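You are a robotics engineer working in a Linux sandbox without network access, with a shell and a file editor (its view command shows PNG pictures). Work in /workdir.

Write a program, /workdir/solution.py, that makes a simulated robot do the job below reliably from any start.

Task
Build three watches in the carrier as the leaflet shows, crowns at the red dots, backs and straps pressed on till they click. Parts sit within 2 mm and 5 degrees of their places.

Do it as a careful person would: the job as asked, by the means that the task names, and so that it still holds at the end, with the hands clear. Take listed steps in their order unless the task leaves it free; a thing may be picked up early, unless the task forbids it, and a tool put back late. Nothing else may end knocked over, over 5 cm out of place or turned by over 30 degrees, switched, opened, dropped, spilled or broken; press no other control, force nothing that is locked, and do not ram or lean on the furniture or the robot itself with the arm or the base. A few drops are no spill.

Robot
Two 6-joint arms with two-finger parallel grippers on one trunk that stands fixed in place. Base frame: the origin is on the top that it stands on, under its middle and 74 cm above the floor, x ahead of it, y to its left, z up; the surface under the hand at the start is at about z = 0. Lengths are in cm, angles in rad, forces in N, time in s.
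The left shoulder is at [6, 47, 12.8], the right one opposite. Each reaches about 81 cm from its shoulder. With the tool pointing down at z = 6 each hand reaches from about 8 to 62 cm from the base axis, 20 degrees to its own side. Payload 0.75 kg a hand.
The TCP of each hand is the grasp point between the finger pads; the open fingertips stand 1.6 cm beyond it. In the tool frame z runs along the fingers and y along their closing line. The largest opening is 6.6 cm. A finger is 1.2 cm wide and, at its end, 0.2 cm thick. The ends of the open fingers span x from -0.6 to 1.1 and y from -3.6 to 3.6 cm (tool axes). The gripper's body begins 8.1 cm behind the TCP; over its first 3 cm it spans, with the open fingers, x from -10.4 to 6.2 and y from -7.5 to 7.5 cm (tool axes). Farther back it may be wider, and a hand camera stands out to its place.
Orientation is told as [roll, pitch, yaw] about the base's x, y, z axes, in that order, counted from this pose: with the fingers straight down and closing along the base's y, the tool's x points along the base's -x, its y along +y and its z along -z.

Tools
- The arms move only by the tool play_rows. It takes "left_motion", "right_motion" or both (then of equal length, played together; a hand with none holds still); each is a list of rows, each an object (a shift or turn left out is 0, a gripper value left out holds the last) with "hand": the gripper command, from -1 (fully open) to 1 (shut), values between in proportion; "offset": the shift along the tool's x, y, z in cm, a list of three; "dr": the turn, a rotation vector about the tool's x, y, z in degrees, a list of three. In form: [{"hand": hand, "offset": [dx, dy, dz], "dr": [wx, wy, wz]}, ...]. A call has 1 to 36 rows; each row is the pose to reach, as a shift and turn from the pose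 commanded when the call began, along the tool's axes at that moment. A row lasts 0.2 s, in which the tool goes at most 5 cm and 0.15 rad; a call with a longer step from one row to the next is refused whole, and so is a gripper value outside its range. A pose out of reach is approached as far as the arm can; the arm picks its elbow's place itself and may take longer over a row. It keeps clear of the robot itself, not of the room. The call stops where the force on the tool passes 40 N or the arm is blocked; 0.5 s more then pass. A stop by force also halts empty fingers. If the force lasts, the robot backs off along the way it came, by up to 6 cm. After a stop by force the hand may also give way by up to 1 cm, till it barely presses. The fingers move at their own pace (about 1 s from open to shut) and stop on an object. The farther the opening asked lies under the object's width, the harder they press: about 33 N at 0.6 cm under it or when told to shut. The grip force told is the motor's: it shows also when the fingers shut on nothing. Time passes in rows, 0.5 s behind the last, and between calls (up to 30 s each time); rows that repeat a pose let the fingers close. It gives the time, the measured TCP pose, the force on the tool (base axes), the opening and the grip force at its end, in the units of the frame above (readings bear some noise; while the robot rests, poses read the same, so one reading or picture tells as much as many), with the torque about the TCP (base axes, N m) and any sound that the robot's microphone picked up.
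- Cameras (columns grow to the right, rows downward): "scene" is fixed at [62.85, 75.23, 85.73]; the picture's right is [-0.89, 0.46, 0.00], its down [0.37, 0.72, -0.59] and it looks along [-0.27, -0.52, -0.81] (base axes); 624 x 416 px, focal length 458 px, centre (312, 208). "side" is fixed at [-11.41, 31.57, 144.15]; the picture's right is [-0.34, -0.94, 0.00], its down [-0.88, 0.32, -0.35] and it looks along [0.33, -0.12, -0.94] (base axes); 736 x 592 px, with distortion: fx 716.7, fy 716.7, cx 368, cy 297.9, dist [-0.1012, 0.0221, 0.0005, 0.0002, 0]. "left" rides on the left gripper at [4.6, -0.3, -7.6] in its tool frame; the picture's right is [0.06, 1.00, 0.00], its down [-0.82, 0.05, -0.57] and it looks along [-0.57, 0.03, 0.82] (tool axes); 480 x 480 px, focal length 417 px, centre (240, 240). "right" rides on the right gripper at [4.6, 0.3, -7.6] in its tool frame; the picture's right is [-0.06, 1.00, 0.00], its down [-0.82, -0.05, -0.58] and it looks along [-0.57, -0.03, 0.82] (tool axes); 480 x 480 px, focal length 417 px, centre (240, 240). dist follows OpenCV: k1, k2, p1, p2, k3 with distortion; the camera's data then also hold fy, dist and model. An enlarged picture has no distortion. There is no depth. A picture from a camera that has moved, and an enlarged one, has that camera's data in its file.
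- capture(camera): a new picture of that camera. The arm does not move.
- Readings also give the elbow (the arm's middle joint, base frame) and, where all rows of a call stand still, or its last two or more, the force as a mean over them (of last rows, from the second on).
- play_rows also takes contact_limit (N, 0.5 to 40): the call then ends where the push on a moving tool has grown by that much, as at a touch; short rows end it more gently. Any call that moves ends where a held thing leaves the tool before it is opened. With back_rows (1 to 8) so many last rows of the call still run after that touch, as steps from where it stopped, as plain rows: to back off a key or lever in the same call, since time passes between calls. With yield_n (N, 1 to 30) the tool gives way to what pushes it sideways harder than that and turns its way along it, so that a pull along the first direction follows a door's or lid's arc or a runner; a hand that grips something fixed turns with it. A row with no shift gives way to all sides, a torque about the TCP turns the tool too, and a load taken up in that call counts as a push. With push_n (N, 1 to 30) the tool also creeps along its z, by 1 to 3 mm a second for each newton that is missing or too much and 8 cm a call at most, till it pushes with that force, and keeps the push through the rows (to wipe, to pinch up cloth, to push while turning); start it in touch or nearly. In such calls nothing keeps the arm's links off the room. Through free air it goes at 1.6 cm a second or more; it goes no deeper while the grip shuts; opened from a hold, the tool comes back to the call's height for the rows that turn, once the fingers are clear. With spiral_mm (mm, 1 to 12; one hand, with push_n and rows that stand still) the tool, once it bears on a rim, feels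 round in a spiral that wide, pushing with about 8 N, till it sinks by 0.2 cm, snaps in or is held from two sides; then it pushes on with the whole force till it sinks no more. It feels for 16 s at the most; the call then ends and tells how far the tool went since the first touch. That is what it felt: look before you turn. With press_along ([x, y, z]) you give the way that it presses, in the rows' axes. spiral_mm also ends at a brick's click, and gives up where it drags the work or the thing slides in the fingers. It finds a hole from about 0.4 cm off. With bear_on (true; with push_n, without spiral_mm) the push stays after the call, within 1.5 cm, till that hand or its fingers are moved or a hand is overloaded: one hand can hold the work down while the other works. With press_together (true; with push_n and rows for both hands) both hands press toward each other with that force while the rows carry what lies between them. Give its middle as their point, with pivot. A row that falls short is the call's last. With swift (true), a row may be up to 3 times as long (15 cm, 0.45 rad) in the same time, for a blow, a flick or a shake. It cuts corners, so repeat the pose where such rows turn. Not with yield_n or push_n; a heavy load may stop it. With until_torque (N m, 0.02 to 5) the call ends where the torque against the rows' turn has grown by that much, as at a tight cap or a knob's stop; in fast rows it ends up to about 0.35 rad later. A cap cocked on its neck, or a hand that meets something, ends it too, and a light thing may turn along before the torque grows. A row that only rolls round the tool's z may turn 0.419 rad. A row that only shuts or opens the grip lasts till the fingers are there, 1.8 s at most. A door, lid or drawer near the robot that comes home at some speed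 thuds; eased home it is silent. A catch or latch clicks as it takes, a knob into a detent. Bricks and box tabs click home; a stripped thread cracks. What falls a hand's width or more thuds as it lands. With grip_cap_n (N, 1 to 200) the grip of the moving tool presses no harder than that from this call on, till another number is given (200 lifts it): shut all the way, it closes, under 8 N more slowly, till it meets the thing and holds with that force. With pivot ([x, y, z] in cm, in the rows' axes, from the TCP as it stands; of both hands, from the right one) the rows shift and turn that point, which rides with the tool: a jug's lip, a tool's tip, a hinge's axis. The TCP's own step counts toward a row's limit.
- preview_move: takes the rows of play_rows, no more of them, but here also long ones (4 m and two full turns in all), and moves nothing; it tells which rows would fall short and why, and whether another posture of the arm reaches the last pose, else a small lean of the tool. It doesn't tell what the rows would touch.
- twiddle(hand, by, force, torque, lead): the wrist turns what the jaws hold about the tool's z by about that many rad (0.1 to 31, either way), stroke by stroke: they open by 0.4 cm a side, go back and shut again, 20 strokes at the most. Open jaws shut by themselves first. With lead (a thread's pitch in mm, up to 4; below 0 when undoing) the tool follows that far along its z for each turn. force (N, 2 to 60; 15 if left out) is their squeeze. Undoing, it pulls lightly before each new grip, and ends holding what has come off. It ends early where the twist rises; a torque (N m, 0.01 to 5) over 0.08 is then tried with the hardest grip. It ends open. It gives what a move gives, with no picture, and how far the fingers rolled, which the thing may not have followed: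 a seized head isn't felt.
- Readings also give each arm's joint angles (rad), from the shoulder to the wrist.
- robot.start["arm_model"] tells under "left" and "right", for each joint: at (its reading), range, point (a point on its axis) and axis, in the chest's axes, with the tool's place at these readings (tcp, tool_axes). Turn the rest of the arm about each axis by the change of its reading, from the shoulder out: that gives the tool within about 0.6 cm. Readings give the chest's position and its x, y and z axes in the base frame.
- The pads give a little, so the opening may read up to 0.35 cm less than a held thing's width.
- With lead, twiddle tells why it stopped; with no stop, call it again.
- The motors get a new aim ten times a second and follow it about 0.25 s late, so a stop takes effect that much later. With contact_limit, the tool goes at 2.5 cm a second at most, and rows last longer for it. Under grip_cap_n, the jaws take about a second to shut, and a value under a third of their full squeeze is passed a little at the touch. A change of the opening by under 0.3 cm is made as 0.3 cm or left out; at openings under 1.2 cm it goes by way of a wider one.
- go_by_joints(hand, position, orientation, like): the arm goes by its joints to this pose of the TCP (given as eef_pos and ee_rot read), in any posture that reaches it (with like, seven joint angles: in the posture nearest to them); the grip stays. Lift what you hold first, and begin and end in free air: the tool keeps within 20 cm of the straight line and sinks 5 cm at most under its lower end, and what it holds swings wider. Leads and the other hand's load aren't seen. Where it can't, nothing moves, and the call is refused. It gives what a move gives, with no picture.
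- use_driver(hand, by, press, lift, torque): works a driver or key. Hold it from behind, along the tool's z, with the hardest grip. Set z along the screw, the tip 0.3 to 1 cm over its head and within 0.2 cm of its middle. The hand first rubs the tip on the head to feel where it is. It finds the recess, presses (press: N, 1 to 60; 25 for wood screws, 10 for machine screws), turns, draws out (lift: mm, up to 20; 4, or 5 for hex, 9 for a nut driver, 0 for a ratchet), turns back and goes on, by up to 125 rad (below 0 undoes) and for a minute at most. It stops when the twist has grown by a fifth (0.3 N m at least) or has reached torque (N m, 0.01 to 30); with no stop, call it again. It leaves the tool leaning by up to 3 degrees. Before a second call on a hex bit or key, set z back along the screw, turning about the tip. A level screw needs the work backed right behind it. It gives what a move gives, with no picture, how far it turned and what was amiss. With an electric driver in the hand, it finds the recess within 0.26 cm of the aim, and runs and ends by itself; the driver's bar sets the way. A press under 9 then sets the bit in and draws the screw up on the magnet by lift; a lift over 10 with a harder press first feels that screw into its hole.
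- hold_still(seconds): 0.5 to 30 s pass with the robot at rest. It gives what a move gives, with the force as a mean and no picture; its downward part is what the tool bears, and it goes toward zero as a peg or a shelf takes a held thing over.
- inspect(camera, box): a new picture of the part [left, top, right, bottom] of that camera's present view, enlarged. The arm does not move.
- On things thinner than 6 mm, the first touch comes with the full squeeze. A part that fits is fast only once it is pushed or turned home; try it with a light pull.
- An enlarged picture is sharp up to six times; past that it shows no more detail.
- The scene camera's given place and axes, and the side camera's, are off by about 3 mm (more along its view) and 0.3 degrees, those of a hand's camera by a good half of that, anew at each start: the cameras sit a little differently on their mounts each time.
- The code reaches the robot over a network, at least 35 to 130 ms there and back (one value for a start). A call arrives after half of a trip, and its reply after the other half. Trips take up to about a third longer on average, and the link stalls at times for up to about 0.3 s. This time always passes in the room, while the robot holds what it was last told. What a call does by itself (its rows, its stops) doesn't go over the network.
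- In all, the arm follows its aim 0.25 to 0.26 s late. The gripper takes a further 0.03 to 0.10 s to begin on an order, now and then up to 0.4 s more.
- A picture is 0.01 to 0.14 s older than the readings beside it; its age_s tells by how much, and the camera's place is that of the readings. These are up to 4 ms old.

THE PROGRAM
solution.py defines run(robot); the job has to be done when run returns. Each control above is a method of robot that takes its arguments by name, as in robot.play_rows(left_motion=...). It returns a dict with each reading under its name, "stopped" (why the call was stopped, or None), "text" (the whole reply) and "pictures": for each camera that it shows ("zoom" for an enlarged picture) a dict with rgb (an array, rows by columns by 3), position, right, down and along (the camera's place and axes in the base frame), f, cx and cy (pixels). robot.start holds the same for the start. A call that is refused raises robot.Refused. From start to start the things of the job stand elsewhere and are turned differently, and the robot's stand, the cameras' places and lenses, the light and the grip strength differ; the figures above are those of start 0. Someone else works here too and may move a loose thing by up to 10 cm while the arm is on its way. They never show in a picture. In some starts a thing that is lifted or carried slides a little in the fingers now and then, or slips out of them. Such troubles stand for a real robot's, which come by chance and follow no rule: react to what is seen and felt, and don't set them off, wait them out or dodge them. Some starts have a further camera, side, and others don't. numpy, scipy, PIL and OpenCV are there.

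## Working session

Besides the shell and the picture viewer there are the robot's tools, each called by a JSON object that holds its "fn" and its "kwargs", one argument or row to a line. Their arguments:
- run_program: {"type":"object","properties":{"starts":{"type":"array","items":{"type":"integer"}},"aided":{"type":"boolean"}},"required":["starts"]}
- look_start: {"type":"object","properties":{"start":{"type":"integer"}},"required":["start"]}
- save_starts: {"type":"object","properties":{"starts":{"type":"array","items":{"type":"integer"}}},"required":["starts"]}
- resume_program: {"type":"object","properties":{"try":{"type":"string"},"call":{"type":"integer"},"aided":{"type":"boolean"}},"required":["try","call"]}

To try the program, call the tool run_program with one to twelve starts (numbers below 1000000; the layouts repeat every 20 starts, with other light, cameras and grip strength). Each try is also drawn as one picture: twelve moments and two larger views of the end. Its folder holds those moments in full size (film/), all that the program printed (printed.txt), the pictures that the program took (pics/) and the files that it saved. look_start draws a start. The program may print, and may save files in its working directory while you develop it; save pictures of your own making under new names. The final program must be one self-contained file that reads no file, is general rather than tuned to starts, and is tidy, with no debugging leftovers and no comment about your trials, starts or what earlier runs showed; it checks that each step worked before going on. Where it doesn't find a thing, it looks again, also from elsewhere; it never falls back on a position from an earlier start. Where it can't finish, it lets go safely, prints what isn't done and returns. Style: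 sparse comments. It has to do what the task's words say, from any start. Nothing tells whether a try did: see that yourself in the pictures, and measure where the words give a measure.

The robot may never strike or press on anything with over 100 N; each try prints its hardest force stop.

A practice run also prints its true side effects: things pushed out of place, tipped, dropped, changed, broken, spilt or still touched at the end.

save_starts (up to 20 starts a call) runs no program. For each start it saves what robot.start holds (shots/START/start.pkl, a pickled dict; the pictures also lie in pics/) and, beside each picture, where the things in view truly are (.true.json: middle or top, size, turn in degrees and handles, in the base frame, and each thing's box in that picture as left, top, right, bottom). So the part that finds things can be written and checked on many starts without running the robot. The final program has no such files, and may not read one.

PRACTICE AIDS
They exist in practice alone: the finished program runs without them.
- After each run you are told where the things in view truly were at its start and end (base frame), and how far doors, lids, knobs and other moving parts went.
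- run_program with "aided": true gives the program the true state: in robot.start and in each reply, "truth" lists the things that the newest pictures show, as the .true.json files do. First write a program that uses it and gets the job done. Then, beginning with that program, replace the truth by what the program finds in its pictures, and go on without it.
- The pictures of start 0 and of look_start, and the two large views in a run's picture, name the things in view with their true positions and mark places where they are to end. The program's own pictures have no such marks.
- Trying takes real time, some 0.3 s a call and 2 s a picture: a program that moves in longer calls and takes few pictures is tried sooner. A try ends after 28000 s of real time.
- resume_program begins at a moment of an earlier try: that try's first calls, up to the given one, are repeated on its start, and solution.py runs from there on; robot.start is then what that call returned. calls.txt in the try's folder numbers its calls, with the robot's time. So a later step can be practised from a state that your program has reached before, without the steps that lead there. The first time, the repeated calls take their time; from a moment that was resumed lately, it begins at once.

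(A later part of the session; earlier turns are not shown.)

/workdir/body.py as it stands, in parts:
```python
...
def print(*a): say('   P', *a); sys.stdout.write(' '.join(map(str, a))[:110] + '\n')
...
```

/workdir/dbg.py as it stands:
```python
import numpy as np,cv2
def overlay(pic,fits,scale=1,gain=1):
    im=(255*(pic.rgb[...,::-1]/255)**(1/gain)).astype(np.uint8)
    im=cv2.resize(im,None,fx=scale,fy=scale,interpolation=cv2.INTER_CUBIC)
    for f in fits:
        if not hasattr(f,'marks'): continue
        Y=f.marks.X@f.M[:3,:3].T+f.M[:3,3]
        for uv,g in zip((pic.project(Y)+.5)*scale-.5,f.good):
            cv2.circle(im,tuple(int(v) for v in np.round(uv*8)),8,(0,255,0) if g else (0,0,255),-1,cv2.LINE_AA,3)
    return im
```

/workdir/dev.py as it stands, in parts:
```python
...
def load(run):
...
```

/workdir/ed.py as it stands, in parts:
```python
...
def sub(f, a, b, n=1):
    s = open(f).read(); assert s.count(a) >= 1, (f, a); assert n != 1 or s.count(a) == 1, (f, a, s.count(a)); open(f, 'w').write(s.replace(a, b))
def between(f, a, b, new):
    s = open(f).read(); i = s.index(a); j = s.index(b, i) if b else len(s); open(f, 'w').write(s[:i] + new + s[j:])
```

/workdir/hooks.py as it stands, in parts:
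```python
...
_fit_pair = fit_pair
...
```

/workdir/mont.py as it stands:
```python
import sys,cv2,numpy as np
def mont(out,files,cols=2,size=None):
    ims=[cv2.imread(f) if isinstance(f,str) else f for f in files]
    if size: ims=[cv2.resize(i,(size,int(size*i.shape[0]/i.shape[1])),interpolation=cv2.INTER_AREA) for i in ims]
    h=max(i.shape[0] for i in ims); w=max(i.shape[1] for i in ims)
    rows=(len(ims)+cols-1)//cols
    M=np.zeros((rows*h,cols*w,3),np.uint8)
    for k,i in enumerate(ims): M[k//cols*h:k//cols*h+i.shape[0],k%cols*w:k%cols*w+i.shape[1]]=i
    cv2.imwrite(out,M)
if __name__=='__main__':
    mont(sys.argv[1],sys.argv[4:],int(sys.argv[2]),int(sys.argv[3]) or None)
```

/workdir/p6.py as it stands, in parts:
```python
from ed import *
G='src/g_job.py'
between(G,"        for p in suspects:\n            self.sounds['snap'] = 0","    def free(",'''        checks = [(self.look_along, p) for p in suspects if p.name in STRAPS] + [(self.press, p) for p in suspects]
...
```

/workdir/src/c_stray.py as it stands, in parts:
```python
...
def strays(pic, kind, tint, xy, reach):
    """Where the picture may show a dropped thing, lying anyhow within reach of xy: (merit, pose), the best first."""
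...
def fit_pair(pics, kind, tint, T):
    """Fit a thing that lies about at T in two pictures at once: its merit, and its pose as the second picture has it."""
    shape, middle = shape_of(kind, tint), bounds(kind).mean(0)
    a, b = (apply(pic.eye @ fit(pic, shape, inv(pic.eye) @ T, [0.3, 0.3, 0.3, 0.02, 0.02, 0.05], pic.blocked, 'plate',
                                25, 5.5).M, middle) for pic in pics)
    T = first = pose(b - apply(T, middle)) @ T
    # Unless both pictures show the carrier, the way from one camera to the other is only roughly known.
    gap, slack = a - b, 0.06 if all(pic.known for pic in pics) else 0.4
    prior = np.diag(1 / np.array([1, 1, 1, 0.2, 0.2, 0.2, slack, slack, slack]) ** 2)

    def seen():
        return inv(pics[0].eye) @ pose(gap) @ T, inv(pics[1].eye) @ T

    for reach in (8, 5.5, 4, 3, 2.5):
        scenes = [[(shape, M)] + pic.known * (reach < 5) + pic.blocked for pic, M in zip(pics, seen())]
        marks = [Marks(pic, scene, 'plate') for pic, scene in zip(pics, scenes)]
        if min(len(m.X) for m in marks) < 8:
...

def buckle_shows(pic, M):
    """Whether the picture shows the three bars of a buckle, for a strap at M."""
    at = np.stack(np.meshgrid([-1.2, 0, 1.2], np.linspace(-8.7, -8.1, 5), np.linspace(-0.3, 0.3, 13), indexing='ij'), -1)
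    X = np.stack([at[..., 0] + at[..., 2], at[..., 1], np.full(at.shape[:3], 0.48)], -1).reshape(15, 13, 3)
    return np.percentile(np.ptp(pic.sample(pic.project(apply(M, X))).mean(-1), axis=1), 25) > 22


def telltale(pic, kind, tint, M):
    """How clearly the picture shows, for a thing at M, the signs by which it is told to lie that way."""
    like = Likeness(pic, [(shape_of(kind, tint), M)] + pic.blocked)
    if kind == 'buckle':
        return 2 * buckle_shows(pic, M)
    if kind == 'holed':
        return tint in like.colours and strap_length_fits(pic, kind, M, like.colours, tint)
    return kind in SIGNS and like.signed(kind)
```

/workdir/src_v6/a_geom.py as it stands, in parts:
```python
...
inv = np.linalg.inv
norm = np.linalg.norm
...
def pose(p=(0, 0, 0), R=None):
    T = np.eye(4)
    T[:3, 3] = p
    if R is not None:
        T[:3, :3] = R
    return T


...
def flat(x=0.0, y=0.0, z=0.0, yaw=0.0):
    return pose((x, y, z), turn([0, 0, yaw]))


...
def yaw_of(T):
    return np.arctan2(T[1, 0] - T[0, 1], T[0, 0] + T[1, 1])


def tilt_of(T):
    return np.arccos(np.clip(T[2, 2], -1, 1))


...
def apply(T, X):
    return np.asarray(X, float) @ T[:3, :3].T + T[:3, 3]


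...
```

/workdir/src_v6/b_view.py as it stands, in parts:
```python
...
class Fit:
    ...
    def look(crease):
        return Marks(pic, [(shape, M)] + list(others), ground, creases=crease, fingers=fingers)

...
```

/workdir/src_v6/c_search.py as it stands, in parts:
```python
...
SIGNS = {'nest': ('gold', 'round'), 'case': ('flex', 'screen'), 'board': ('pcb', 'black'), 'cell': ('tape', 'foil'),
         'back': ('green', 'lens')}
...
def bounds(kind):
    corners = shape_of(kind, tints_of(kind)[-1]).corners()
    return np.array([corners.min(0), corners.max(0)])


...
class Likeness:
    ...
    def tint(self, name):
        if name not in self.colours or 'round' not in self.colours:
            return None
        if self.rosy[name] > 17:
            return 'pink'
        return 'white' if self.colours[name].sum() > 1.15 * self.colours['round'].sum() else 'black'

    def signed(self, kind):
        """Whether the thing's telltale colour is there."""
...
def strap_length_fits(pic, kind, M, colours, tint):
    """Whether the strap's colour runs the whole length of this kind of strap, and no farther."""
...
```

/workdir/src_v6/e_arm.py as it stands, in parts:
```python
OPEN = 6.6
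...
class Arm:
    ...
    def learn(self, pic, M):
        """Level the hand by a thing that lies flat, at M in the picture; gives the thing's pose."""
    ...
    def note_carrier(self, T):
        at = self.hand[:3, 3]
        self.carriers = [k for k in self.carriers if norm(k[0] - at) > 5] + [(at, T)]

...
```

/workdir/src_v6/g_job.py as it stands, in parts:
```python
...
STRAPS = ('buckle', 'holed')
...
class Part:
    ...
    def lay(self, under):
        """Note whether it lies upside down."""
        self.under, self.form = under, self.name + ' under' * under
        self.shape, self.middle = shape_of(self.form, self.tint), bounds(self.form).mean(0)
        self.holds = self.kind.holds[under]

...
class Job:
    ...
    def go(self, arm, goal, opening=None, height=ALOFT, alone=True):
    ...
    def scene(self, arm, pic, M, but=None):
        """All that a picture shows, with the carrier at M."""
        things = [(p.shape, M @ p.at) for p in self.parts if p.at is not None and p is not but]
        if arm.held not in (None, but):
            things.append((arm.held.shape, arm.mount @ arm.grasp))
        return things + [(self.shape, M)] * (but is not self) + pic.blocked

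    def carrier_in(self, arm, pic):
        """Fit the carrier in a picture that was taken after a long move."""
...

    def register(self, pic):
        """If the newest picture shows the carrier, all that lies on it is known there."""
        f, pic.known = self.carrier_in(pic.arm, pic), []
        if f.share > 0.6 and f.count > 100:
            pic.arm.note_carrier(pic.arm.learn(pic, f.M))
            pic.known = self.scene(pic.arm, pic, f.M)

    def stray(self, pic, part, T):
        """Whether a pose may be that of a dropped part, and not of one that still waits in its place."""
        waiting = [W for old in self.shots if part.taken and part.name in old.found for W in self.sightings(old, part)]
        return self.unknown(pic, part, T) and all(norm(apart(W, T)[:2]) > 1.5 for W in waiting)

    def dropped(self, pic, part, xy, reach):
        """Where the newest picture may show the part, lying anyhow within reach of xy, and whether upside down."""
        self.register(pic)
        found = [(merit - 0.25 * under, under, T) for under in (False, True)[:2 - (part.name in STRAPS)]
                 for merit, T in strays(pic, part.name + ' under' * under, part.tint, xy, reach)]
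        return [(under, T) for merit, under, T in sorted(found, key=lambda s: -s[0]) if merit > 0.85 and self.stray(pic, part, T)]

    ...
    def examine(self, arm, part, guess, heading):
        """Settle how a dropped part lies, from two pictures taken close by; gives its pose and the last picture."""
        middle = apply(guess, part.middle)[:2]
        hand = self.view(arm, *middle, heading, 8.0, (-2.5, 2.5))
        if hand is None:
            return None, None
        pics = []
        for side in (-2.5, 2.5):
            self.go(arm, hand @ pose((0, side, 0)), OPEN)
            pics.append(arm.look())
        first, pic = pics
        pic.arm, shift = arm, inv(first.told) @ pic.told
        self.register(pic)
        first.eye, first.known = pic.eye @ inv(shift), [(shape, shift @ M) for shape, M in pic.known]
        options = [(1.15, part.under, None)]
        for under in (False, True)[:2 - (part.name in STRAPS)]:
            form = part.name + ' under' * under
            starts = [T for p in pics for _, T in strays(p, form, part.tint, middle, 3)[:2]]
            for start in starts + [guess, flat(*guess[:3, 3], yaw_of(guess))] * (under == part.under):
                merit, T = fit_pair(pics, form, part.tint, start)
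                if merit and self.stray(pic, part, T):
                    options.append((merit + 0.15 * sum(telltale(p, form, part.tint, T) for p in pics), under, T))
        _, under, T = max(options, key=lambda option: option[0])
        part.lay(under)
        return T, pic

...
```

```bash
cd /workdir && cat xd.py xe.py xs.py; cat hooks.py; cat body_main.py; cat mk.sh fin.sh ep.sh sm.sh fl.sh; ls runs | tail -20
```

```text
# build the offline set of examine episodes
from dev import *
out=[]
for d in sorted(glob.glob('runs/04[2-9]_*')+glob.glob('runs/05*')):
    run=d.split('/')[1]
    try: pics,L=load(run)
    except Exception as e: continue
    groups={}
    for e in L:
        if e['name']=='pair': groups.setdefault(e['n'],[]).append(e)
    for n,es in groups.items():
        st=[e for e in L if e['name']=='stray' and e['n']==n]
        if not st or n-1 not in pics or es[0]['truth'] is None: continue
        out.append(dict(run=run,n=n,pics=[pics[n-1],pics[n]],eyes=es[0]['eyes'],known=es[0]['known'],xy=st[0]['xy'],tints=st[0]['tints'],name=es[0]['kind'].split()[0],tint=es[0]['tint'],truth=es[0]['truth'],
           guess=(es[-2]['kind'],es[-2]['start']) if len(es)>1 else None,old=[(e['kind'],e['share'],e['T']) for e in es]))
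pickle.dump(out,open('exam.pkl','wb')); print(len(out),Counter((e['name']) for e in out))
# evaluate examine offline -> xe.pkl
from dev import *
import dev,os
from multiprocessing import Pool
cv2.setNumThreads(1)
def setup(e):
    ps=[repic(d) for d in e['pics']]
    for p,eye,kn in zip(ps,e['eyes'],e['known']):
        p.eye=eye; p.known=[(shp(n,t,p.opening),M) for n,t,M in kn]
    a,b=ps
    if b.known and not e.get('both'):
        k=[i for i,x in enumerate(e['known'][0]) if x[0]=='carrier'][0]; sh,M=a.known[k]
        f=fit(a,sh,M,[1,1,1,.06,.06,.06],[x for x in a.known if x[0] is not sh],'mat',30,16)
        if f.share>0.6 and f.count>100:
            D=f.M@inv(M); a.known=[(s,D@T) if n[0]!='?' else (s,T) for (s,T),n in zip(a.known,e['known'][0])]; a.eye=a.eye@inv(D)
        else: a.known=[]
    return ps
def one(e):
    ps=setup(e); name,tint=e['name'],e['tint']; rows=[]
    for under in (False,True)[:2-(name in STRAPS)]:
        form=name+' under'*under
        starts=[T for p in ps for _,T in strays(p,form,tint,e['xy'],3)[:2]]
        if e['guess'] and e['guess'][0]==form: starts+=[e['guess'][1]]
        for s in starts:
            rec=[]; dev.DEBUG=lambda *a: rec.append(a)
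            m,T=fit_pair(ps,form,tint,s)
            if m: rows.append((form,m,T,*rec[0]))
    return rows
if __name__=='__main__':
    E=pickle.load(open('exam.pkl','rb')); t=time.time()
    kinds=sys.argv[1].split(',') if len(sys.argv)>1 else None
    R=pickle.load(open('xe.pkl','rb')) if kinds else {}
    todo=[e for e in E if not kinds or e['name'] in kinds]
    with Pool(2) as p: R.update(zip([(e['run'],e['n']) for e in todo],p.map(one,todo,1)))
    pickle.dump(R,open('xe.pkl','wb')); print(time.time()-t)
from dev import *
from xe import setup
E=pickle.load(open('exam.pkl','rb')); R=pickle.load(open('xe.pkl','rb'))
def score(r): return r[3]+r[4]+W*r[5]
W=float(sys.argv[1]); TH=float(sys.argv[2]); st=Counter(); bad=[]
for e in E:
    rows=R[e['run'],e['n']]
    tr=[t for t in e['truth'] if (e['tint'] is None or e['tint'] in t['name']) and e['name'] in t['name'].replace('watch cell','cell') and norm(np.subtract(t['centre'][:2],e['xy']))<3.2]
    if not any(e['name'] in t['name'] for t in e['truth']): st['stale']+=1; continue
    t=min(tr,key=lambda t:norm(np.subtract(t['centre'][:2],e['xy']))) if tr else None
    b=max(rows,key=score,default=None)
    ok=b is not None and score(b)>TH
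    if t is None: v='false' if ok else 'none ok'
    elif not ok: v='miss' if t['tilt']<50 or t['tilt']>130 else 'edge'
    else:
        under=t['tilt']>90; tt=180-t['tilt'] if under else t['tilt']
        dy=abs(deg(wrap((yaw_of(b[2])-rad(t['yaw']))*(2 if e['name']=='back' or under else 1))))
        v='side' if under!=('under' in b[0]) and e['name'] not in STRAPS else 'tilt' if abs(deg(tilt_of(b[2]))-tt)>7 else 'yaw' if dy>20 and not under else 'good'
    st[v]+=1
    if v not in('good','none ok'):
        print(len(bad),v,e['run'][:3],e['run'][9:],e['n'],e['name'],e['tint'],t and 'z%.1f y%.0f t%.0f'%(t['centre'][2],t['yaw'],t['tilt']),'|',b and '%s m%.2f s%.2f g%.1f z%.1f y%.0f t%.0f gap %.2f'%('U'*('under' in b[0]),*b[3:6],apply(b[2],bounds(b[0]).mean(0))[2],deg(yaw_of(b[2])),deg(tilt_of(b[2])),norm(b[6])))
        bad.append((e,b))
print(st)
if len(sys.argv)>3:
    ims=[]
    for k in map(int,sys.argv[3].split(',')):
        e,b=bad[k]; p=setup(e)[1]; S=3
        im=cv2.resize((255*(p.rgb[...,::-1]/255)**0.8).astype(np.uint8),None,fx=S,fy=S,interpolation=cv2.INTER_CUBIC)
        c=p.project(apply(inv(p.eye),[*e['xy'],1.3]))
        if b:
            M=inv(p.eye)@b[2]; m=Marks(p,[(shape_of(b[0],e['tint']),M)]+p.blocked,'plate'); c=p.project(apply(M,bounds(b[0]).mean(0)))
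            for uv in p.project(apply(M,m.X)): cv2.circle(im,tuple(np.int32(((uv+.5)*S-.5)*8)),10,(0,255,255),-1,cv2.LINE_AA,3)
        r=330 if e['name'] in STRAPS else 230 if e['name']=='case' else 170
        im=cv2.resize(cv2.getRectSubPix(im,(2*r,2*r),tuple(map(float,c*S)))[::-1,::-1],(320,320)); cv2.putText(im,str(k),(5,22),0,.7,(0,255,0),2); ims.append(im)
    mont('v/a.png',ims,6)


# ================= development hooks
import pickle, time, sys, traceback, resource
cv2.setNumThreads(1)
np.set_printoptions(suppress=True, linewidth=200)
_T0 = time.time(); _fit = fit; _fits = []; _n = [0]; _job = [None]; _LOG = []
_out = []; _calls = [0]
def say(*a):
    if not _out: _out.append(open('log.txt', 'w', buffering=1))
    _out[0].write(' '.join(map(str, ('[%4.0f c%d]' % (max(x.reply.get('clock', 0) for x in _job[0].arms.values()), _calls[0]), *a))) + '\n')
_shape_of = shape_of
def shape_of(kind, tint=None):
    s = _shape_of(kind, tint); s.key = (kind, tint); return s
def _key(shape): return getattr(shape, 'key', ('?', None))
def _name(shape): return _key(shape)[0]
def fit(pic, shape, M0, doubt, others=(), ground='mat', slide=0, reach=8, **k):
    f = _fit(pic, shape, M0, doubt, others, ground, slide, reach, **k)
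    if sys._getframe(1).f_code.co_name not in ('attempt', 'strays', 'fit_pair') and hasattr(pic, 'eye') and _job[0].shape is not None:
        d = step_of(inv(M0) @ f.M)
        if VERBOSE: say('    fit p%d %s share %.2f n %d err %.2f moved' % (pic.n, _name(shape), f.share, f.count, f.error), np.round(d[:3], 2), np.round(np.degrees(d[3:]), 1))
        pic.fits = [g for g in getattr(pic, 'fits', []) if g[0] is not shape] + [(shape, f)]
        _keep(dict(n=pic.n, name=_name(shape), M0=M0, M=f.M, doubt=doubt, ground=ground, slide=slide, reach=reach, share=f.share, tint=_key(shape)[1],
                         others=[(*_key(s), M) for s, M in others], opening=pic.opening))
        im = pic.rgb[..., ::-1].astype(np.uint8).copy()
        for _, g in pic.fits:
            if hasattr(g, 'marks'):
                for uv, ok in zip(pic.project(apply(g.M, g.marks.X)), g.good):
                    cv2.circle(im, tuple(int(v) for v in np.round(uv * 8)), 6, (0, 255, 0) if ok else (0, 0, 255), -1, cv2.LINE_AA, 3)
        cv2.imwrite('o%03d.jpg' % pic.n, im[::-1, ::-1], [cv2.IMWRITE_JPEG_QUALITY, 92])
    return f
def _keep(d):
    with open('stream.pkl', 'ab') as f: pickle.dump(d, f)
_look = Arm.look
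def _look2(self):
    pic = _look(self); _n[0] += 1; pic.n = _n[0]; pic.opening = self.opening
    _keep(dict(n=pic.n, side=self.side, png=cv2.imencode('.png', pic.rgb.astype(np.uint8))[1], f=pic.f, centre=pic.centre, size=pic.size, told=pic.told, eye=pic.eye, mount=self.mount, opening=self.opening))
    return pic
Arm.look = _look2
_enlarge = Arm.enlarge
def _enlarge2(self, pic, at, size):
    z = _enlarge(self, pic, at, size); _n[0] += 1; z.n = _n[0]; z.opening = self.opening
    _keep(dict(n=z.n, side=self.side, png=cv2.imencode('.png', z.rgb.astype(np.uint8))[1], f=z.f, centre=z.centre, size=z.size, told=z.told, eye=z.eye, mount=self.mount, opening=self.opening))
    return z
Arm.enlarge = _enlarge2
_level = Part.lies_level
def _level2(self):
    if sys._getframe(1).f_code.co_name == 'level_off':
        say(' seen p%d' % _n[0], self.name, _s(inv(self.seat) @ self.at), self.seated() if self.fault()[0] < 2 else 'away')
        if TRUTH and self.name == 'cell' and self.fault()[0] < 2:
            at = _job[0].carrier @ self.at
            t = _job[0].arms['left'].robot.r.capture(camera='scene').get('truth') or []; _calls[0] += 1
            say('  CELL', [x['centre'] for x in t if 'cell' in x['name'] and norm(np.subtract(x['centre'][:2], at[:2, 3])) < 3])
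    return _level(self)
Part.lies_level = _level2
def _trace(cls, name, show):
    old = getattr(cls, name)
    def new(self, *a, **k):
        try:
            r = old(self, *a, **k)
        except Trouble as e:
            say('  !', name, e); raise
        show(self, r, *a, **k); return r
    setattr(cls, name, new)
def _p(T): return np.round(np.r_[T[:3, 3], np.degrees(yaw_of(T) if T[2, 2] > 0 else heading_of(T))], 2)
def _s(T): d = step_of(T); return '%s %s' % (np.round(d[:3], 2), np.round(np.degrees(d[3:]), 1))
def _servo(self, r, arm, observe, goal, *a, **k):
    g = arm.grasp if arm.held else np.eye(4); m = apart(goal() @ g, arm.hand @ g); say('  servo', r, 'p%d' % _n[0], np.round(m[:3], 2), np.round(np.degrees(m[3:]), 1), 'r %.0f' % arm.span(arm.hand))
_trace(Job, 'servo', _servo)
_trace(Job, 'find', lambda s, r, part: say('FOUND', part.label, _p(r if r is not None else part.at), 'p%d' % _n[0]))
_trace(Job, 'pick', lambda s, r, arm, part, hold, grip, T: say(' picked', part.label, arm.side, 'heading %.0f lean %.0f' % (np.degrees(heading_of(grip)), np.degrees(np.arccos(-grip[2, 2]))), 'opening', arm.opening, arm.reply[arm.side + '_grip_force'], _s(arm.grasp @ grip)))
_trace(Job, 'put', lambda s, r, arm, spot: say(' put', 'seat' if spot is None else spot[:2, 3]))
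_trace(Job, 'install', lambda s, r, part: say('INSTALL', part.label, part.done, 'real %.0f' % (time.time() - _T0), 'MB', resource.getrusage(0).ru_maxrss // 1024))
_trace(Job, 'press', lambda s, r, part: say(' pressed', part.label, s.sounds['snap'] > 0))
_trace(Job, 'nudge', lambda s, r, part: say(' nudged', part.label, 'proud %.2f' % part.proud))
_trace(Job, 'find_carrier', lambda s, r: say('carrier', _p(s.carrier), [p.label for p in s.parts[:3]]))
_send = Arm.send
def _send2(self, steps, opening=None, **o):
    r = _send(self, steps, opening, **o)
    if r['stopped'] or 'heard' in r['text']: say('   EVENT', (r['stopped'] or '')[:90], [l for l in r['text'].split('\n') if 'heard' in l])
    if opening is not None and len(steps) == 2: say('   fingers %.2f ->' % opening, self.opening, r[self.side + '_grip_force'], _p(self.hand))
    if sys._getframe(2).f_code.co_name == 'press': say('   press', r[self.side + '_contact_force'], _p(self.hand))
    return r
Arm.send = _send2
_armed = [None]; _rng = np.random.default_rng(int(time.time() * 1e6) % 2**32); DROP = 0; _dropped_parts = set()
_put = Job.put
def _put2(self, arm, spot):
    if DROP and arm.held not in _dropped_parts and _rng.random() < DROP: _armed[0] = arm; _dropped_parts.add(arm.held)
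    try: _put(self, arm, spot)
    finally: _armed[0] = None
Job.put = _put2
_strays = strays; _last_truth = [None]
def strays(pic, kind, tint, xy, reach):
    r = _strays(pic, kind, tint, xy, reach); j = _job[0]
    say('  strays p%d' % pic.n, kind, 'known' if pic.known else '', np.round(xy, 1), '; '.join('%.2f %s t%.0f' % (m, _p(T @ pose(bounds(kind).mean(0))), np.degrees(tilt_of(T))) for m, T in r[:3]))
    _keep(dict(n=pic.n, name='stray', kind=kind, tint=tint, xy=xy, reach=reach, eye=pic.eye, tints=j.tints, truth=_last_truth[0], share=0,
               known=[(*_key(s), M) for s, M in pic.known]))
    return r
_fit_pair = fit_pair
def fit_pair(pics, kind, tint, T):
    m, R = _fit_pair(pics, kind, tint, T)
    if m > 0.8: say('    pair p%d' % pics[1].n, kind, '%.2f' % m, _p(R @ pose(bounds(kind).mean(0))), 't%.0f' % np.degrees(tilt_of(R)))
    _keep(dict(n=pics[1].n, name='pair', kind=kind, tint=tint, start=T, T=R, share=m, eyes=[p.eye for p in pics], truth=_last_truth[0], known=[[(*_key(s), M) for s, M in p.known] for p in pics]))
    return m, R
_trace(Job, 'examine', lambda s, r, arm, part, guess, heading: say('  EXAMINED p%d' % _n[0], part.form, 'none' if r[0] is None else '%s t%.0f' % (_p(r[0] @ pose(part.middle)), np.degrees(tilt_of(r[0])))))
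_trace(Job, 'check_side', lambda s, r, arm, part, T: say('  SIDE p%d' % _n[0], part.form))
_trace(Job, 'look_along', lambda s, r, part: say(' ALONG p%d' % _n[0], part.name, part.tint, 'lost' if part.at is None else _s(inv(part.seat) @ part.at), 'case', _s(inv(part.watch[0].seat) @ part.watch[0].at), part.watch[0].done))
_trace(Job, 'refasten', lambda s, r, part: say(' REFASTEN', [(p.name, p.clicked, p.done) for p in part.watch[3:]]))
_turn_over = Job.turn_over; FLIP = 0
def _turn_over2(self, arm):
    part = arm.held; part.fake = False
    _turn_over(self, arm)
    say('  TURNED', part.label, 'p%d' % _n[0])
    if TRUTH: say('  TRUTH', part.name, '; '.join(_truth(self, part.name)), 'trail', np.round(part.trail).tolist())
Job.turn_over = _turn_over2
_lay = Part.lay
def _lay2(self, under):
    _lay(self, under)
    if getattr(self, 'fake', False): self.under, self.holds = True, self.kind.holds[1]
Part.lay = _lay2
_attempt = Job.attempt
def _attempt2(self, step, *args):
    def wrapped(*a):
        try: step(*a)
        except ValueError: say(traceback.format_exc()); raise
    return _attempt(self, wrapped, *args)
Job.attempt = _attempt2
class _Robot:
    def __init__(self, r):
        self.r = r; self.start = r.start; self.Refused = r.Refused
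        if RESUME: _calls[0] = RESUME[0]
        if not all(s in r.start.get('pictures', {}) for s in ('left', 'right')):
            self.start = dict(r.start); self.start.update(self.hold_still(seconds=1.0))
            self.start['pictures'] = {s: self.capture(camera=s)['pictures'][s] for s in ('left', 'right')}
            self.start['arm_model'] = r.start['arm_model']
    def __getattr__(self, name):
        def call(**k):
            drop = False
            if name == 'play_rows' and _armed[0]:
                arm = _armed[0]; key = arm.side + '_motion'
                if key in k and len(k[key]) > 6:
                    n = int(_rng.integers(2, len(k[key]) - 1)); rows = [dict(r) for r in k[key][:n + 2]]
                    rows[n - 1]['hand'] = float(1 - (arm.opening + 0.7) / 3.3); k = dict(k, **{key: rows}); _armed[0] = None; drop = True
            reply = getattr(self.r, name)(**k); _calls[0] += 1
            if drop: reply = dict(reply, stopped='HARNESS drop')
            return reply
        return call
_shoot = Job.shoot; _sweep = [0]
def _shoot2(self, *a, **k):
    _sweep[0] += 1
    if _sweep[0] > SHOTS: raise SystemError('too many views')
    return _shoot(self, *a, **k)
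Job.shoot = _shoot2; SHOTS = 50
_recover = Job.recover
def _truth(job, name=None):
    r = job.arms['left'].robot.r; seen = {}
    for cam in ('scene', 'side', 'left', 'right'):
        try: t = r.capture(camera=cam).get('truth') or []; _calls[0] += 1
        except Exception: continue
        for x in (t['things'] if isinstance(t, dict) and 'things' in t else t): seen[x['name'], tuple(x.get('centre', ()))] = x
    key = {'holed': 'holed', 'buckle': 'buckle', 'back': 'back', 'case': 'case', 'board': 'board', 'cell': 'cell', None: ''}[name]
    _last_truth[0] = [x for x in seen.values() if key in x['name']]
    return ['%s %s y%s t%s' % (x['name'].split()[0], x.get('centre'), x.get('yaw'), x.get('tilt')) for x in seen.values() if key in x['name']]
_part = [None]
def _recover2(self, blind=False):
    _recover(self, blind); part = _part[0]
    if TRUTH and part and part.at is None: say('  TRUTH', part.name, '; '.join(_truth(self, part.name)), 'trail', np.round(part.trail).tolist())
Job.recover = _recover2; TRUTH = False
_STATES = {}
def _save(job):
    _STATES[_calls[0]] = pickle.dumps(dict(
        parts=[(p.name, p.lane, p.tint, p.at, p.trail, p.done) for p in job.parts], carrier=job.carrier, tints=job.tints,
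        arms={s: {k: getattr(a, k) for k in ('levels', 'carriers', 'mounts', 'trim', 'sent', 'parked', 'mount', 'socket')} for s, a in job.arms.items()}))
    pickle.dump(_STATES, open('state.pkl', 'wb'))
def _restore(job, data):
    d = pickle.loads(data); job.carrier = d['carrier']; job.prepare(d['tints'])
    for p, (name, lane, tint, at, last, done) in zip(job.parts, d['parts']): p.at, p.trail, p.done, p.taken, p.clicked = at, last, done, at is not None, done and name in PRESSED; done and p.fix()
    for s, a in job.arms.items(): a.__dict__.update(d['arms'][s])
_install = Job.install
def _install2(self, part):
    _part[0] = part; _sweep[0] = 0; _save(self); part.fake = _rng.random() < FLIP and not part.taken; part.lay(part.under and not part.fake)
    try: _install(self, part)
    except SystemError as e: say('   ! GAVE UP', part.label, e, '; '.join(_truth(self, part.name))); print('gave up', part.label)
    _sweep[0] = -99; _save(self)
Job.install = _install2
def _main(robot, body):
    job = _job[0] = Job(_Robot(robot))
    try:
        if RESUME and RESUME[1]:
            import base64; _restore(job, base64.b64decode(RESUME[1])); job.find_carrier = lambda: None
        body(job)
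    except BaseException:
        say(traceback.format_exc()); sys.stdout.write(traceback.format_exc()[-300:])
    finally:
        print('real', time.time() - _T0)
VERBOSE=True; SHOTS=60; TRUTH=True
def print(*a): say('   P', *a); sys.stdout.write(' '.join(map(str, a))[:110] + '\n')
def body(job):
    try: job.build()
    finally: job.finish()
def run(robot): _main(robot, body)
# sh mk.sh [RUN CALL]
cd /workdir
python - "$@" <<'P' > resume.py
import sys,glob,pickle,base64,os
if len(sys.argv)<3: print('RESUME=None')
else:
    f=glob.glob('runs/%s*'%sys.argv[1])[0]+'/state.pkl'; n=int(sys.argv[2])
    print('RESUME=(%d,%r)'%(n,base64.b64encode(pickle.load(open(f,'rb'))[n]) if os.path.exists(f) else None))
P
cat src/*.py resume.py hooks.py survey.py body.py > solution.py; python -c "import solution"
cd /workdir
cat src/*.py final.py | grep -v DEBUG > solution.py; python -c "import solution"
# sh ep.sh RUN_startN FROM TO : the log between two times, without the routine lines
awk -v a=$2 -v b=$3 '{t=substr($0,2,4)+0} t>=a&&t<=b' runs/$1/log.txt | grep -v -E 'fit p|   press |   ! (pick|put|find|servo)|CELL|fingers [0-9.]+ ->|servo True' | sed -E 's/ +/ /g; s/\[ /[/g; s/^\[([0-9]+) c[0-9]+\]/\1/; s/ of the (\w+) watch/ \1/' | cut -c1-${W:-130}
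# summary of the notable lines
for r in "$@"; do for d in runs/$r*; do echo == $d; grep -E '^\[.*\](   ! |   EVENT|   TRUTH|   servo False| INSTALL.*False|  seen.*False|  pressed.*False| Traceback)' $d/log.txt | grep -v "heard: snap" | cut -c1-${W:-150} | head -${N:-30}; done; done
# sh fl.sh RUN_startN FROM TO : short log of recoveries
W=400 sh ep.sh $1 $2 $3 | grep -v -E "pair p|strays p|put seat|SIDE|heard: snap|ALONG|pressed.*True|seen p.*True" | sed -E 's/ real [0-9]+ MB [0-9]+//; s/ opening.*//'| python tr.py
045_start83
045_start85
045_start87
046_start85
047_start83
048_start83
049_start84
049_start86
049_start89
049_start92
050_start100
050_start101
050_start102
050_start103
050_start104
050_start105
050_start106
050_start107
050_start108
050_start109
```

```bash
cd /workdir && cat ed.py dev.py td.py truth.py; cat runs/050_start100/printed.txt | head -20
```

```text
import re
def sub(f, a, b, n=1):
    s = open(f).read(); assert s.count(a) >= 1, (f, a); assert n != 1 or s.count(a) == 1, (f, a, s.count(a)); open(f, 'w').write(s.replace(a, b))
def between(f, a, b, new):
    s = open(f).read(); i = s.index(a); j = s.index(b, i) if b else len(s); open(f, 'w').write(s[:i] + new + s[j:])
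import pickle,glob,sys,time
for f in sorted(glob.glob('/workdir/src/*.py')): exec(compile(open(f).read(),f,'exec'))
from dbg import overlay
from mont import mont
rad=np.radians; deg=np.degrees
np.set_printoptions(suppress=True,linewidth=200)
def start(i): return pickle.load(open(f'/workdir/shots/{i}/start.pkl','rb'))
def repic(d):
    p=Picture.__new__(Picture); p.__dict__.update(d); p.blocked=[(finger_shape(d["opening"],8),d["mount"])]; return p
def survey(n):
    return [(s,repic(d)) for s,d in pickle.load(open(glob.glob(f'/workdir/runs/0[12][90]_start{n}/log.pkl')[0],'rb'))]
SURV=[20,21,23,27,29,31,33,38]
def load(run):
    d=glob.glob(f'/workdir/runs/{run}*')[0]
    if glob.glob(d+'/stream.pkl'):
        P,L=[],[]; f=open(d+'/stream.pkl','rb')
        try:
            while 1:
                e=pickle.load(f); (P if 'png' in e else L).append(e)
        except Exception: pass
    else: P,L=pickle.load(open(d+'/log.pkl','rb'))
    pics={}
    for d in P:
        d=dict(d); d['rgb']=cv2.imdecode(d.pop('png'),1); pics[d['n']]=d
    return pics,L
def shp(name,tint,opening=None):
    return shape_of('carrier',tint or TINTS) if name=='carrier' else finger_shape(opening,8) if name=='?' else shape_of(name,tint)
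def refit(pics,e,**k):
    p=repic(pics[e['n']]); a=dict(M0=e['M0'],doubt=e['doubt'],ground=e['ground'],slide=e['slide'],reach=e['reach'],others=[(shp(n,t,e['opening']),M) for n,t,M in e['others']]); a.update(k)
    return p,fit(p,shp(e['name'],e['tint']),**a)
def crop(p,fs,c,R=100,S=3,gain=1.4):
    im=overlay(p,fs,S,gain); return cv2.getRectSubPix(im,(2*R*S,2*R*S),(float(c[0])*S,float(c[1])*S))[::-1,::-1].copy()
def last(L,n,name): return [e for e in L if e['n']==n and e['name']==name][-1]
from dev import *
import dev
from truth import truth
NAMES={'case':'watch case','board':'main board','cell':'watch cell','back':'back cover','buckle':'buckle','holed':'holed'}
GZ={'nest':('plate',1.4),'case':('mat',0),'board':('tray',1.3),'cell':('tray',1.3),'back':('tray',1.3),'buckle':('tray',1),'holed':('tray',1)}
kinds=sys.argv[1].split(','); ns=[int(a) for a in sys.argv[2:]] or SURV
for kind in kinds:
  rows=[]; ims=[]; t0=time.time(); npic=0
  for n in ns:
    tr=[t for t in truth(n-20) if NAMES.get(kind,'zzz') in t['name']]
    if kind=='nest':
        x,y,a=pickle.load(open('carriers.pkl','rb'))[n-20]; tr=[dict(name=t,centre=apply(flat(x,y,1.4,rad(a)),[k,-1,0]),yaw=a) for k,t in zip(LANES,TINTS)]
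    if kind in('back','buckle','holed'):
        w,b=[[t for t in tr if c in t['name']][0] for c in('white','black')]
        tr=[w,b,dict(name='pink',centre=(np.array(w['centre'])+b['centre'])/2,yaw=w['yaw'])]
    got=set()
    for v,(s,p) in enumerate(survey(n)):
        if (s=='left')!=(kind in('case','board','cell')) and kind!='nest': continue
        npic+=1
        def dbg(kind,tint,acc,f,like,pic):
            T=pic.eye@f.M@pose(bounds(kind).mean(0)); ok=False; 
            for k,t in enumerate(tr):
                dy=wrap((yaw_of(T)-rad(t['yaw'])))
                if norm(T[:2,3]-t['centre'][:2])<(4.5 if kind=='case' else 3.7) and abs(dy)<.25 and (tint is None or tint in t['name']): ok=True; 
                else: continue
                if acc: got.add(k)
            if kind!='case' and T[0,3]>pickle.load(open('carriers.pkl','rb'))[n-20][0]+21: return
            c=pic.project(apply(f.M,bounds(kind).mean(0))); R=int(norm(np.ptp(bounds(kind),axis=0))*.7*pic.f/f.M[2,3])
            im=overlay(pic,[f])
            im=cv2.resize(cv2.getRectSubPix(im,(2*R,2*R),tuple(map(float,c)))[::-1,::-1],(150,150),interpolation=cv2.INTER_CUBIC)
            col=(0,255,0) if ok else (0,0,255)
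            cv2.putText(im,f'm{like.match:.2f} s{f.share:.2f} {f.count} v{like.shown:.1f}',(2,12),0,.4,col,1); cv2.putText(im,f'{tint} {n}:{v} {getattr(dbg,"note","")}',(2,145),0,.4,col,1); dbg.note=''
            rows.append((ok,acc,like.match,like.shown,im))
        dev.DEBUG=dbg
        detect(p,kind,*GZ[kind],heading=None if kind=='case' else -np.pi/2)
    print(n,len(got),'/',len(tr),end='; ')
  miss=[r for r in rows if r[0] and not r[1] and r[3]>.85]; false=[r for r in rows if not r[0] and r[1]]
  print(kind,'s/pic %.1f'%((time.time()-t0)/npic),'hit',sum(r[0] and r[1] for r in rows),'miss',len(miss),'false',len(false), 'match',np.round(np.percentile([r[2] for r in rows if r[0] and r[1]],[0,10,50]),2))
  mont(f'v/{kind}.png',[r[-1] for r in (miss[:5 if len(false)>5 else 10-len(false)]+false)[:10]] or [np.zeros((5,5,3),np.uint8)],10)
import json,glob
def truth(i):
    d={}
    for f in glob.glob(f'shots/{i}/pics/*.true.json'):
        for t in json.load(open(f))['things']:
            d[(t['name'],tuple(t.get('centre',t.get('top'))))]=t
    return sorted(d.values(),key=lambda t:t['name'])
if __name__=='__main__':
    import pickle
    for i in range(20):
        s=pickle.load(open(f'shots/{i}/start.pkl','rb'))
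        print(i,s['left_eef_pos'],s['right_eef_pos'],s['chest position'],s['pictures']['scene']['position'],s['pictures']['side']['position'])
        o=[]
        for t in truth(i):
            n=''.join(w[0] for w in t['name'].split())
            if n in('bwc','wwc','pwc','fmb','swc','pbc','pbs','phs') or 'carr' in t['name']:
                o.append(f"{n}{t['centre'][0]:.0f},{t['centre'][1]:.0f}/{t['yaw']:.0f}")
        print('   ',' '.join(o))
    print({t['name']:(t['size'],t['foot_top_z']) for i in range(20) for t in truth(i)})
the left arm was stopped: stopped in row 13 (left hand): the held thing left the tool; the commanded pose is n
the cell of the black watch is not where it was seen
the left arm was stopped: stopped in row 6 (left hand): the held thing left the tool; the commanded pose is no
the three watches are built
real 1621.982304096222
```

```bash
cd /workdir && python - <<'E'
from ed import *
f='src/c_stray.py'
sub(f,'def fit_pair(pics, kind, tint, T):','def fit_pair(pics, kind, tint, T, sway=0.2):')
sub(f,"prior = np.diag(1 / np.array([1, 1, 1, 0.2, 0.2, 0.2, slack, slack, slack]) ** 2)","prior = np.diag(1 / np.array([1, 1, 1, sway, sway, 0.2, slack, slack, slack]) ** 2)")
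sub(f,"""    if kind == 'buckle':
        return 2 * buckle_shows(pic, M)
    if kind == 'holed':
        return tint in like.colours and strap_length_fits(pic, kind, M, like.colours, tint)
    return kind in SIGNS and like.signed(kind)""","""    if like.tint(tint) != tint:
        return 0
    if kind == 'buckle':
        return 2 * buckle_shows(pic, M)
    if kind == 'holed':
        return strap_length_fits(pic, kind, M, like.colours, tint)
    return kind in SIGNS and like.signed(kind)""")
f='src/g_job.py'
between(f,"        pics = []\n        for side in (-2.5, 2.5):","        part.lay(under)\n        return T, pic","""        pics = []
        for side in (-2.5, 2.5):
            self.go(arm, hand @ pose((0, side, 0)), OPEN)
            pics.append(self.register(arm, arm.look()))
        first, pic = pics
        first.eye = pic.eye @ (pic.M @ inv(first.M) if first.known and pic.known else inv(pic.told) @ first.told)
        options = [(1.15, part.under, None)]
        for under in (False, True)[:2 - (part.name in STRAPS)]:
            form = part.name + ' under' * under
            starts = [T for p in pics for _, T in strays(p, form, part.tint, middle, 3)[:2]]
            fits = [fit_pair(pics, form, part.tint, T) for T in starts + [guess] * (under == part.under)]
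            merit, T = max(((merit, T) for merit, T in fits if self.stray(pic, part, T)), key=lambda pair: pair[0], default=(0, None))
            if merit:
                options.append((merit, under, T))
            if merit and tilt_of(T) < 0.3:
                merit, T = fit_pair(pics, form, part.tint, lying_flat(T, form), 0.01)
                options.append((merit + 0.08, under, T))
        _, under, T = max(options, key=lambda option: option[0])
""")
sub(f,"""    def register(self, pic):
        \"\"\"If the newest picture shows the carrier, all that lies on it is known there.\"\"\"
        f, pic.known = self.carrier_in(pic.arm, pic), []
        if f.share > 0.6 and f.count > 100:
            pic.arm.note_carrier(pic.arm.learn(pic, f.M))
            pic.known = self.scene(pic.arm, pic, f.M)
""","""    def register(self, arm, pic):
        \"\"\"If the newest picture shows the carrier, all that lies on it is known there.\"\"\"
        f = self.carrier_in(arm, pic)
        pic.arm, pic.M, pic.known = arm, f.M, []
        if f.share > 0.6 and f.count > 100:
            arm.note_carrier(arm.learn(pic, f.M))
            pic.known = self.scene(arm, pic, f.M)
        return pic
""")
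sub(f,"        self.register(pic)\n        found","        self.register(pic.arm, pic)\n        found")
sub('src/c_stray.py',"def buckle_shows","""def lying_flat(T, kind):
    middle = bounds(kind).mean(0)
    return flat(*apply(T, middle), yaw_of(T)) @ pose(-middle)


def buckle_shows""")
sub('hooks.py',"def fit_pair(pics, kind, tint, T):\n    m, R = _fit_pair(pics, kind, tint, T)","def fit_pair(pics, kind, tint, T, *a):\n    m, R = _fit_pair(pics, kind, tint, T, *a)")
sub('xe.py',"""            if m: rows.append((form,m,T,*rec[0]))
""","""            if m: rows.append((form,m,T,*rec[0]))
        own=[r for r in rows if r[0]==form]
        if own:
            b=max(own,key=lambda r:r[1])
            if tilt_of(b[2])<0.3:
                rec=[]; dev.DEBUG=lambda *a: rec.append(a)
                m,T=fit_pair(ps,form,tint,lying_flat(b[2],form),0.01)
                if m: rows.append((form,m,T,rec[0][0]+0.08,*rec[0][1:]))
""")
E
OMP_NUM_THREADS=1 python xe.py && python xs.py 0.5 1.15
```

```text
300.43952775001526
0 tilt 049 84 44 case black z1.5 y-89 t180 | U m0.76 s0.57 g0.0 z1.3 y-89 t11 gap 0.01
1 miss 049 84 87 board None z1.8 y94 t158 |  m0.29 s0.39 g0.0 z1.8 y-175 t8 gap 0.02
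2 tilt 049 84 146 board None z1.9 y124 t25 |  m0.27 s0.54 g1.0 z2.2 y123 t13 gap 0.01
3 tilt 049 84 151 board None z1.9 y124 t25 |  m0.30 s0.57 g1.0 z2.2 y123 t14 gap 0.03
4 false 049 84 317 holed pink None |  m0.87 s0.95 g1.0 z1.6 y86 t1 gap 0.82
5 tilt 049 89 62 case white z2.1 y-89 t168 | U m0.80 s0.57 g0.0 z1.1 y91 t0 gap 0.52
6 false 049 89 124 cell None None | U m0.89 s0.74 g0.0 z1.3 y-0 t30 gap 0.35
7 false 049 89 127 cell None None | U m0.85 s0.66 g0.0 z1.6 y-1 t30 gap 0.18
8 false 049 89 134 cell None None | U m0.87 s0.88 g0.0 z2.7 y-179 t23 gap 0.57
9 false 049 89 141 cell None None | U m0.84 s0.62 g0.0 z1.8 y-0 t36 gap 0.44
10 false 049 89 146 cell None None | U m0.86 s0.66 g0.0 z1.7 y-1 t36 gap 0.35
11 false 049 89 149 cell None None | U m0.80 s0.51 g0.0 z2.3 y-94 t0 gap 0.09
12 false 049 89 155 cell None None | U m0.58 s0.57 g0.0 z1.1 y-92 t24 gap 0.29
13 false 049 89 157 cell None None | U m0.63 s0.56 g0.0 z1.3 y-92 t22 gap 0.31
14 false 049 89 172 cell None None | U m0.67 s0.62 g0.0 z1.5 y-3 t7 gap 0.09
15 false 049 89 190 cell None None | U m0.69 s0.55 g0.0 z1.7 y-94 t17 gap 0.19
16 false 049 89 196 cell None None | U m0.87 s0.76 g0.0 z1.1 y-4 t0 gap 0.24
17 false 049 89 214 cell None None | U m0.87 s0.63 g0.0 z1.0 y176 t0 gap 0.26
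18 false 049 92 335 cell None None | U m0.89 s0.92 g0.0 z1.2 y27 t35 gap 0.25
19 false 049 92 345 cell None None | U m0.87 s0.83 g0.0 z1.5 y18 t33 gap 0.03
20 false 049 92 350 cell None None | U m0.79 s0.81 g0.0 z1.1 y-159 t38 gap 0.07
21 false 049 92 352 cell None None | U m0.87 s0.65 g0.0 z1.8 y-159 t40 gap 0.34
22 false 049 92 357 cell None None | U m0.82 s0.81 g0.0 z1.4 y-160 t37 gap 0.00
23 false 049 92 362 cell None None | U m0.86 s0.65 g0.0 z1.9 y-156 t38 gap 0.67
24 false 049 92 364 cell None None | U m0.73 s0.83 g0.0 z1.4 y-161 t47 gap 0.10
25 false 049 92 371 cell None None | U m0.96 s0.87 g0.0 z1.5 y21 t39 gap 0.56
26 false 049 92 376 cell None None | U m0.78 s0.70 g0.0 z1.7 y-160 t36 gap 0.21
27 false 049 92 378 cell None None | U m0.77 s0.67 g0.0 z1.5 y-160 t36 gap 0.00
28 false 049 92 383 cell None None | U m0.85 s0.67 g0.0 z1.7 y-159 t38 gap 0.29
29 tilt 050 100 96 cell None z0.8 y-95 t28 |  m0.80 s0.80 g1.0 z0.6 y-95 t0 gap 0.08
30 tilt 050 101 121 cell None z1.2 y-89 t0 |  m0.70 s1.00 g1.0 z1.0 y-88 t8 gap 0.29
31 tilt 050 102 118 cell None z1.2 y-90 t0 |  m0.68 s0.99 g1.0 z1.1 y-86 t10 gap 0.27
32 tilt 050 103 108 board None z2.1 y95 t93 | U m1.01 s0.99 g0.0 z1.0 y-82 t1 gap 0.24
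33 tilt 050 103 203 cell None z1.2 y-89 t0 |  m0.57 s1.00 g1.0 z0.8 y-84 t8 gap 0.56
34 side 050 103 205 cell None z1.2 y-89 t0 | U m0.55 s0.86 g0.0 z0.6 y-83 t31 gap 0.56
35 false 050 103 371 buckle black None |  m0.43 s0.74 g0.0 z2.5 y-106 t0 gap 1.15
36 false 050 103 373 buckle black None |  m0.52 s0.72 g0.0 z1.3 y-107 t0 gap 0.57
37 false 050 103 383 buckle black None |  m0.54 s0.68 g0.0 z1.8 y73 t0 gap 0.27
38 tilt 050 107 106 cell None z2.4 y-89 t12 |  m0.96 s0.81 g1.0 z1.8 y-87 t0 gap 0.20
39 miss 050 107 671 buckle black z1.9 y91 t177 |  m0.08 s0.82 g0.0 z2.4 y90 t0 gap 0.30
40 tilt 050 107 673 buckle black z1.9 y91 t177 |  m-0.11 s0.47 g2.0 z0.8 y91 t33 gap 0.34
41 tilt 050 109 253 buckle white z0.5 y-106 t8 |  m1.06 s0.98 g2.0 z0.6 y-108 t0 gap 0.15
Counter({'good': 105, 'stale': 37, 'false': 27, 'none ok': 20, 'tilt': 12, 'miss': 2, 'side': 1})
```

```bash
cd /workdir && python xs.py 0.5 1.15 4,6,8,11,12,14,16,18,20,25,30,34,35,36,37,39,1,2 | tail -1; python - <<'E'
from dev import *
E=pickle.load(open('exam.pkl','rb')); R=pickle.load(open('xe.pkl','rb'))
for e in E:
    if e['name']=='cell':
        tr=[t for t in e['truth'] if 'cell' in t['name'] and norm(np.subtract(t['centre'][:2],e['xy']))<3.2]
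        if tr and any(t['tilt']>90 for t in tr):
            print(e['run'],e['n'],[(t['centre'],t['tilt']) for t in tr],[(r[0],round(r[3],2),round(r[4],2),round(deg(tilt_of(r[2])))) for r in R[e['run'],e['n']]])
E
```

```text
Counter({'good': 105, 'stale': 37, 'false': 27, 'none ok': 20, 'tilt': 12, 'miss': 2, 'side': 1})
049_start86 215 [([47.3, 4.1, 1.2], 180)] [('cell', np.float64(0.74), np.float64(0.49), 9), ('cell', np.float64(0.5), np.float64(0.56), 1), ('cell', np.float64(0.71), np.float64(0.93), 0), ('cell under', np.float64(0.78), np.float64(1.0), 1), ('cell under', np.float64(0.78), np.float64(1.0), 1), ('cell under', np.float64(0.78), np.float64(1.0), 1), ('cell under', np.float64(0.87), np.float64(1.0), 0)]
049_start92 238 [([42.7, 8.7, 1.8], 154)] [('cell', np.float64(0.72), np.float64(0.84), 28), ('cell', np.float64(0.68), np.float64(0.73), 35), ('cell', np.float64(0.72), np.float64(0.84), 28), ('cell', np.float64(0.56), np.float64(0.67), 34), ('cell under', np.float64(0.95), np.float64(0.77), 35), ('cell under', np.float64(0.84), np.float64(0.73), 40), ('cell under', np.float64(0.96), np.float64(0.95), 28), ('cell under', np.float64(0.88), np.float64(0.57), 36), ('cell under', np.float64(0.96), np.float64(0.96), 28)]
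049_start92 340 [([38.4, 9.2, 1.9], 145)] [('cell', np.float64(0.62), np.float64(0.68), 39), ('cell', np.float64(0.53), np.float64(0.48), 2), ('cell', np.float64(0.61), np.float64(0.67), 40), ('cell under', np.float64(0.94), np.float64(0.84), 39), ('cell under', np.float64(0.16), np.float64(0.48), 27), ('cell under', np.float64(0.96), np.float64(0.82), 38), ('cell under', np.float64(0.43), np.float64(0.5), 34)]
```

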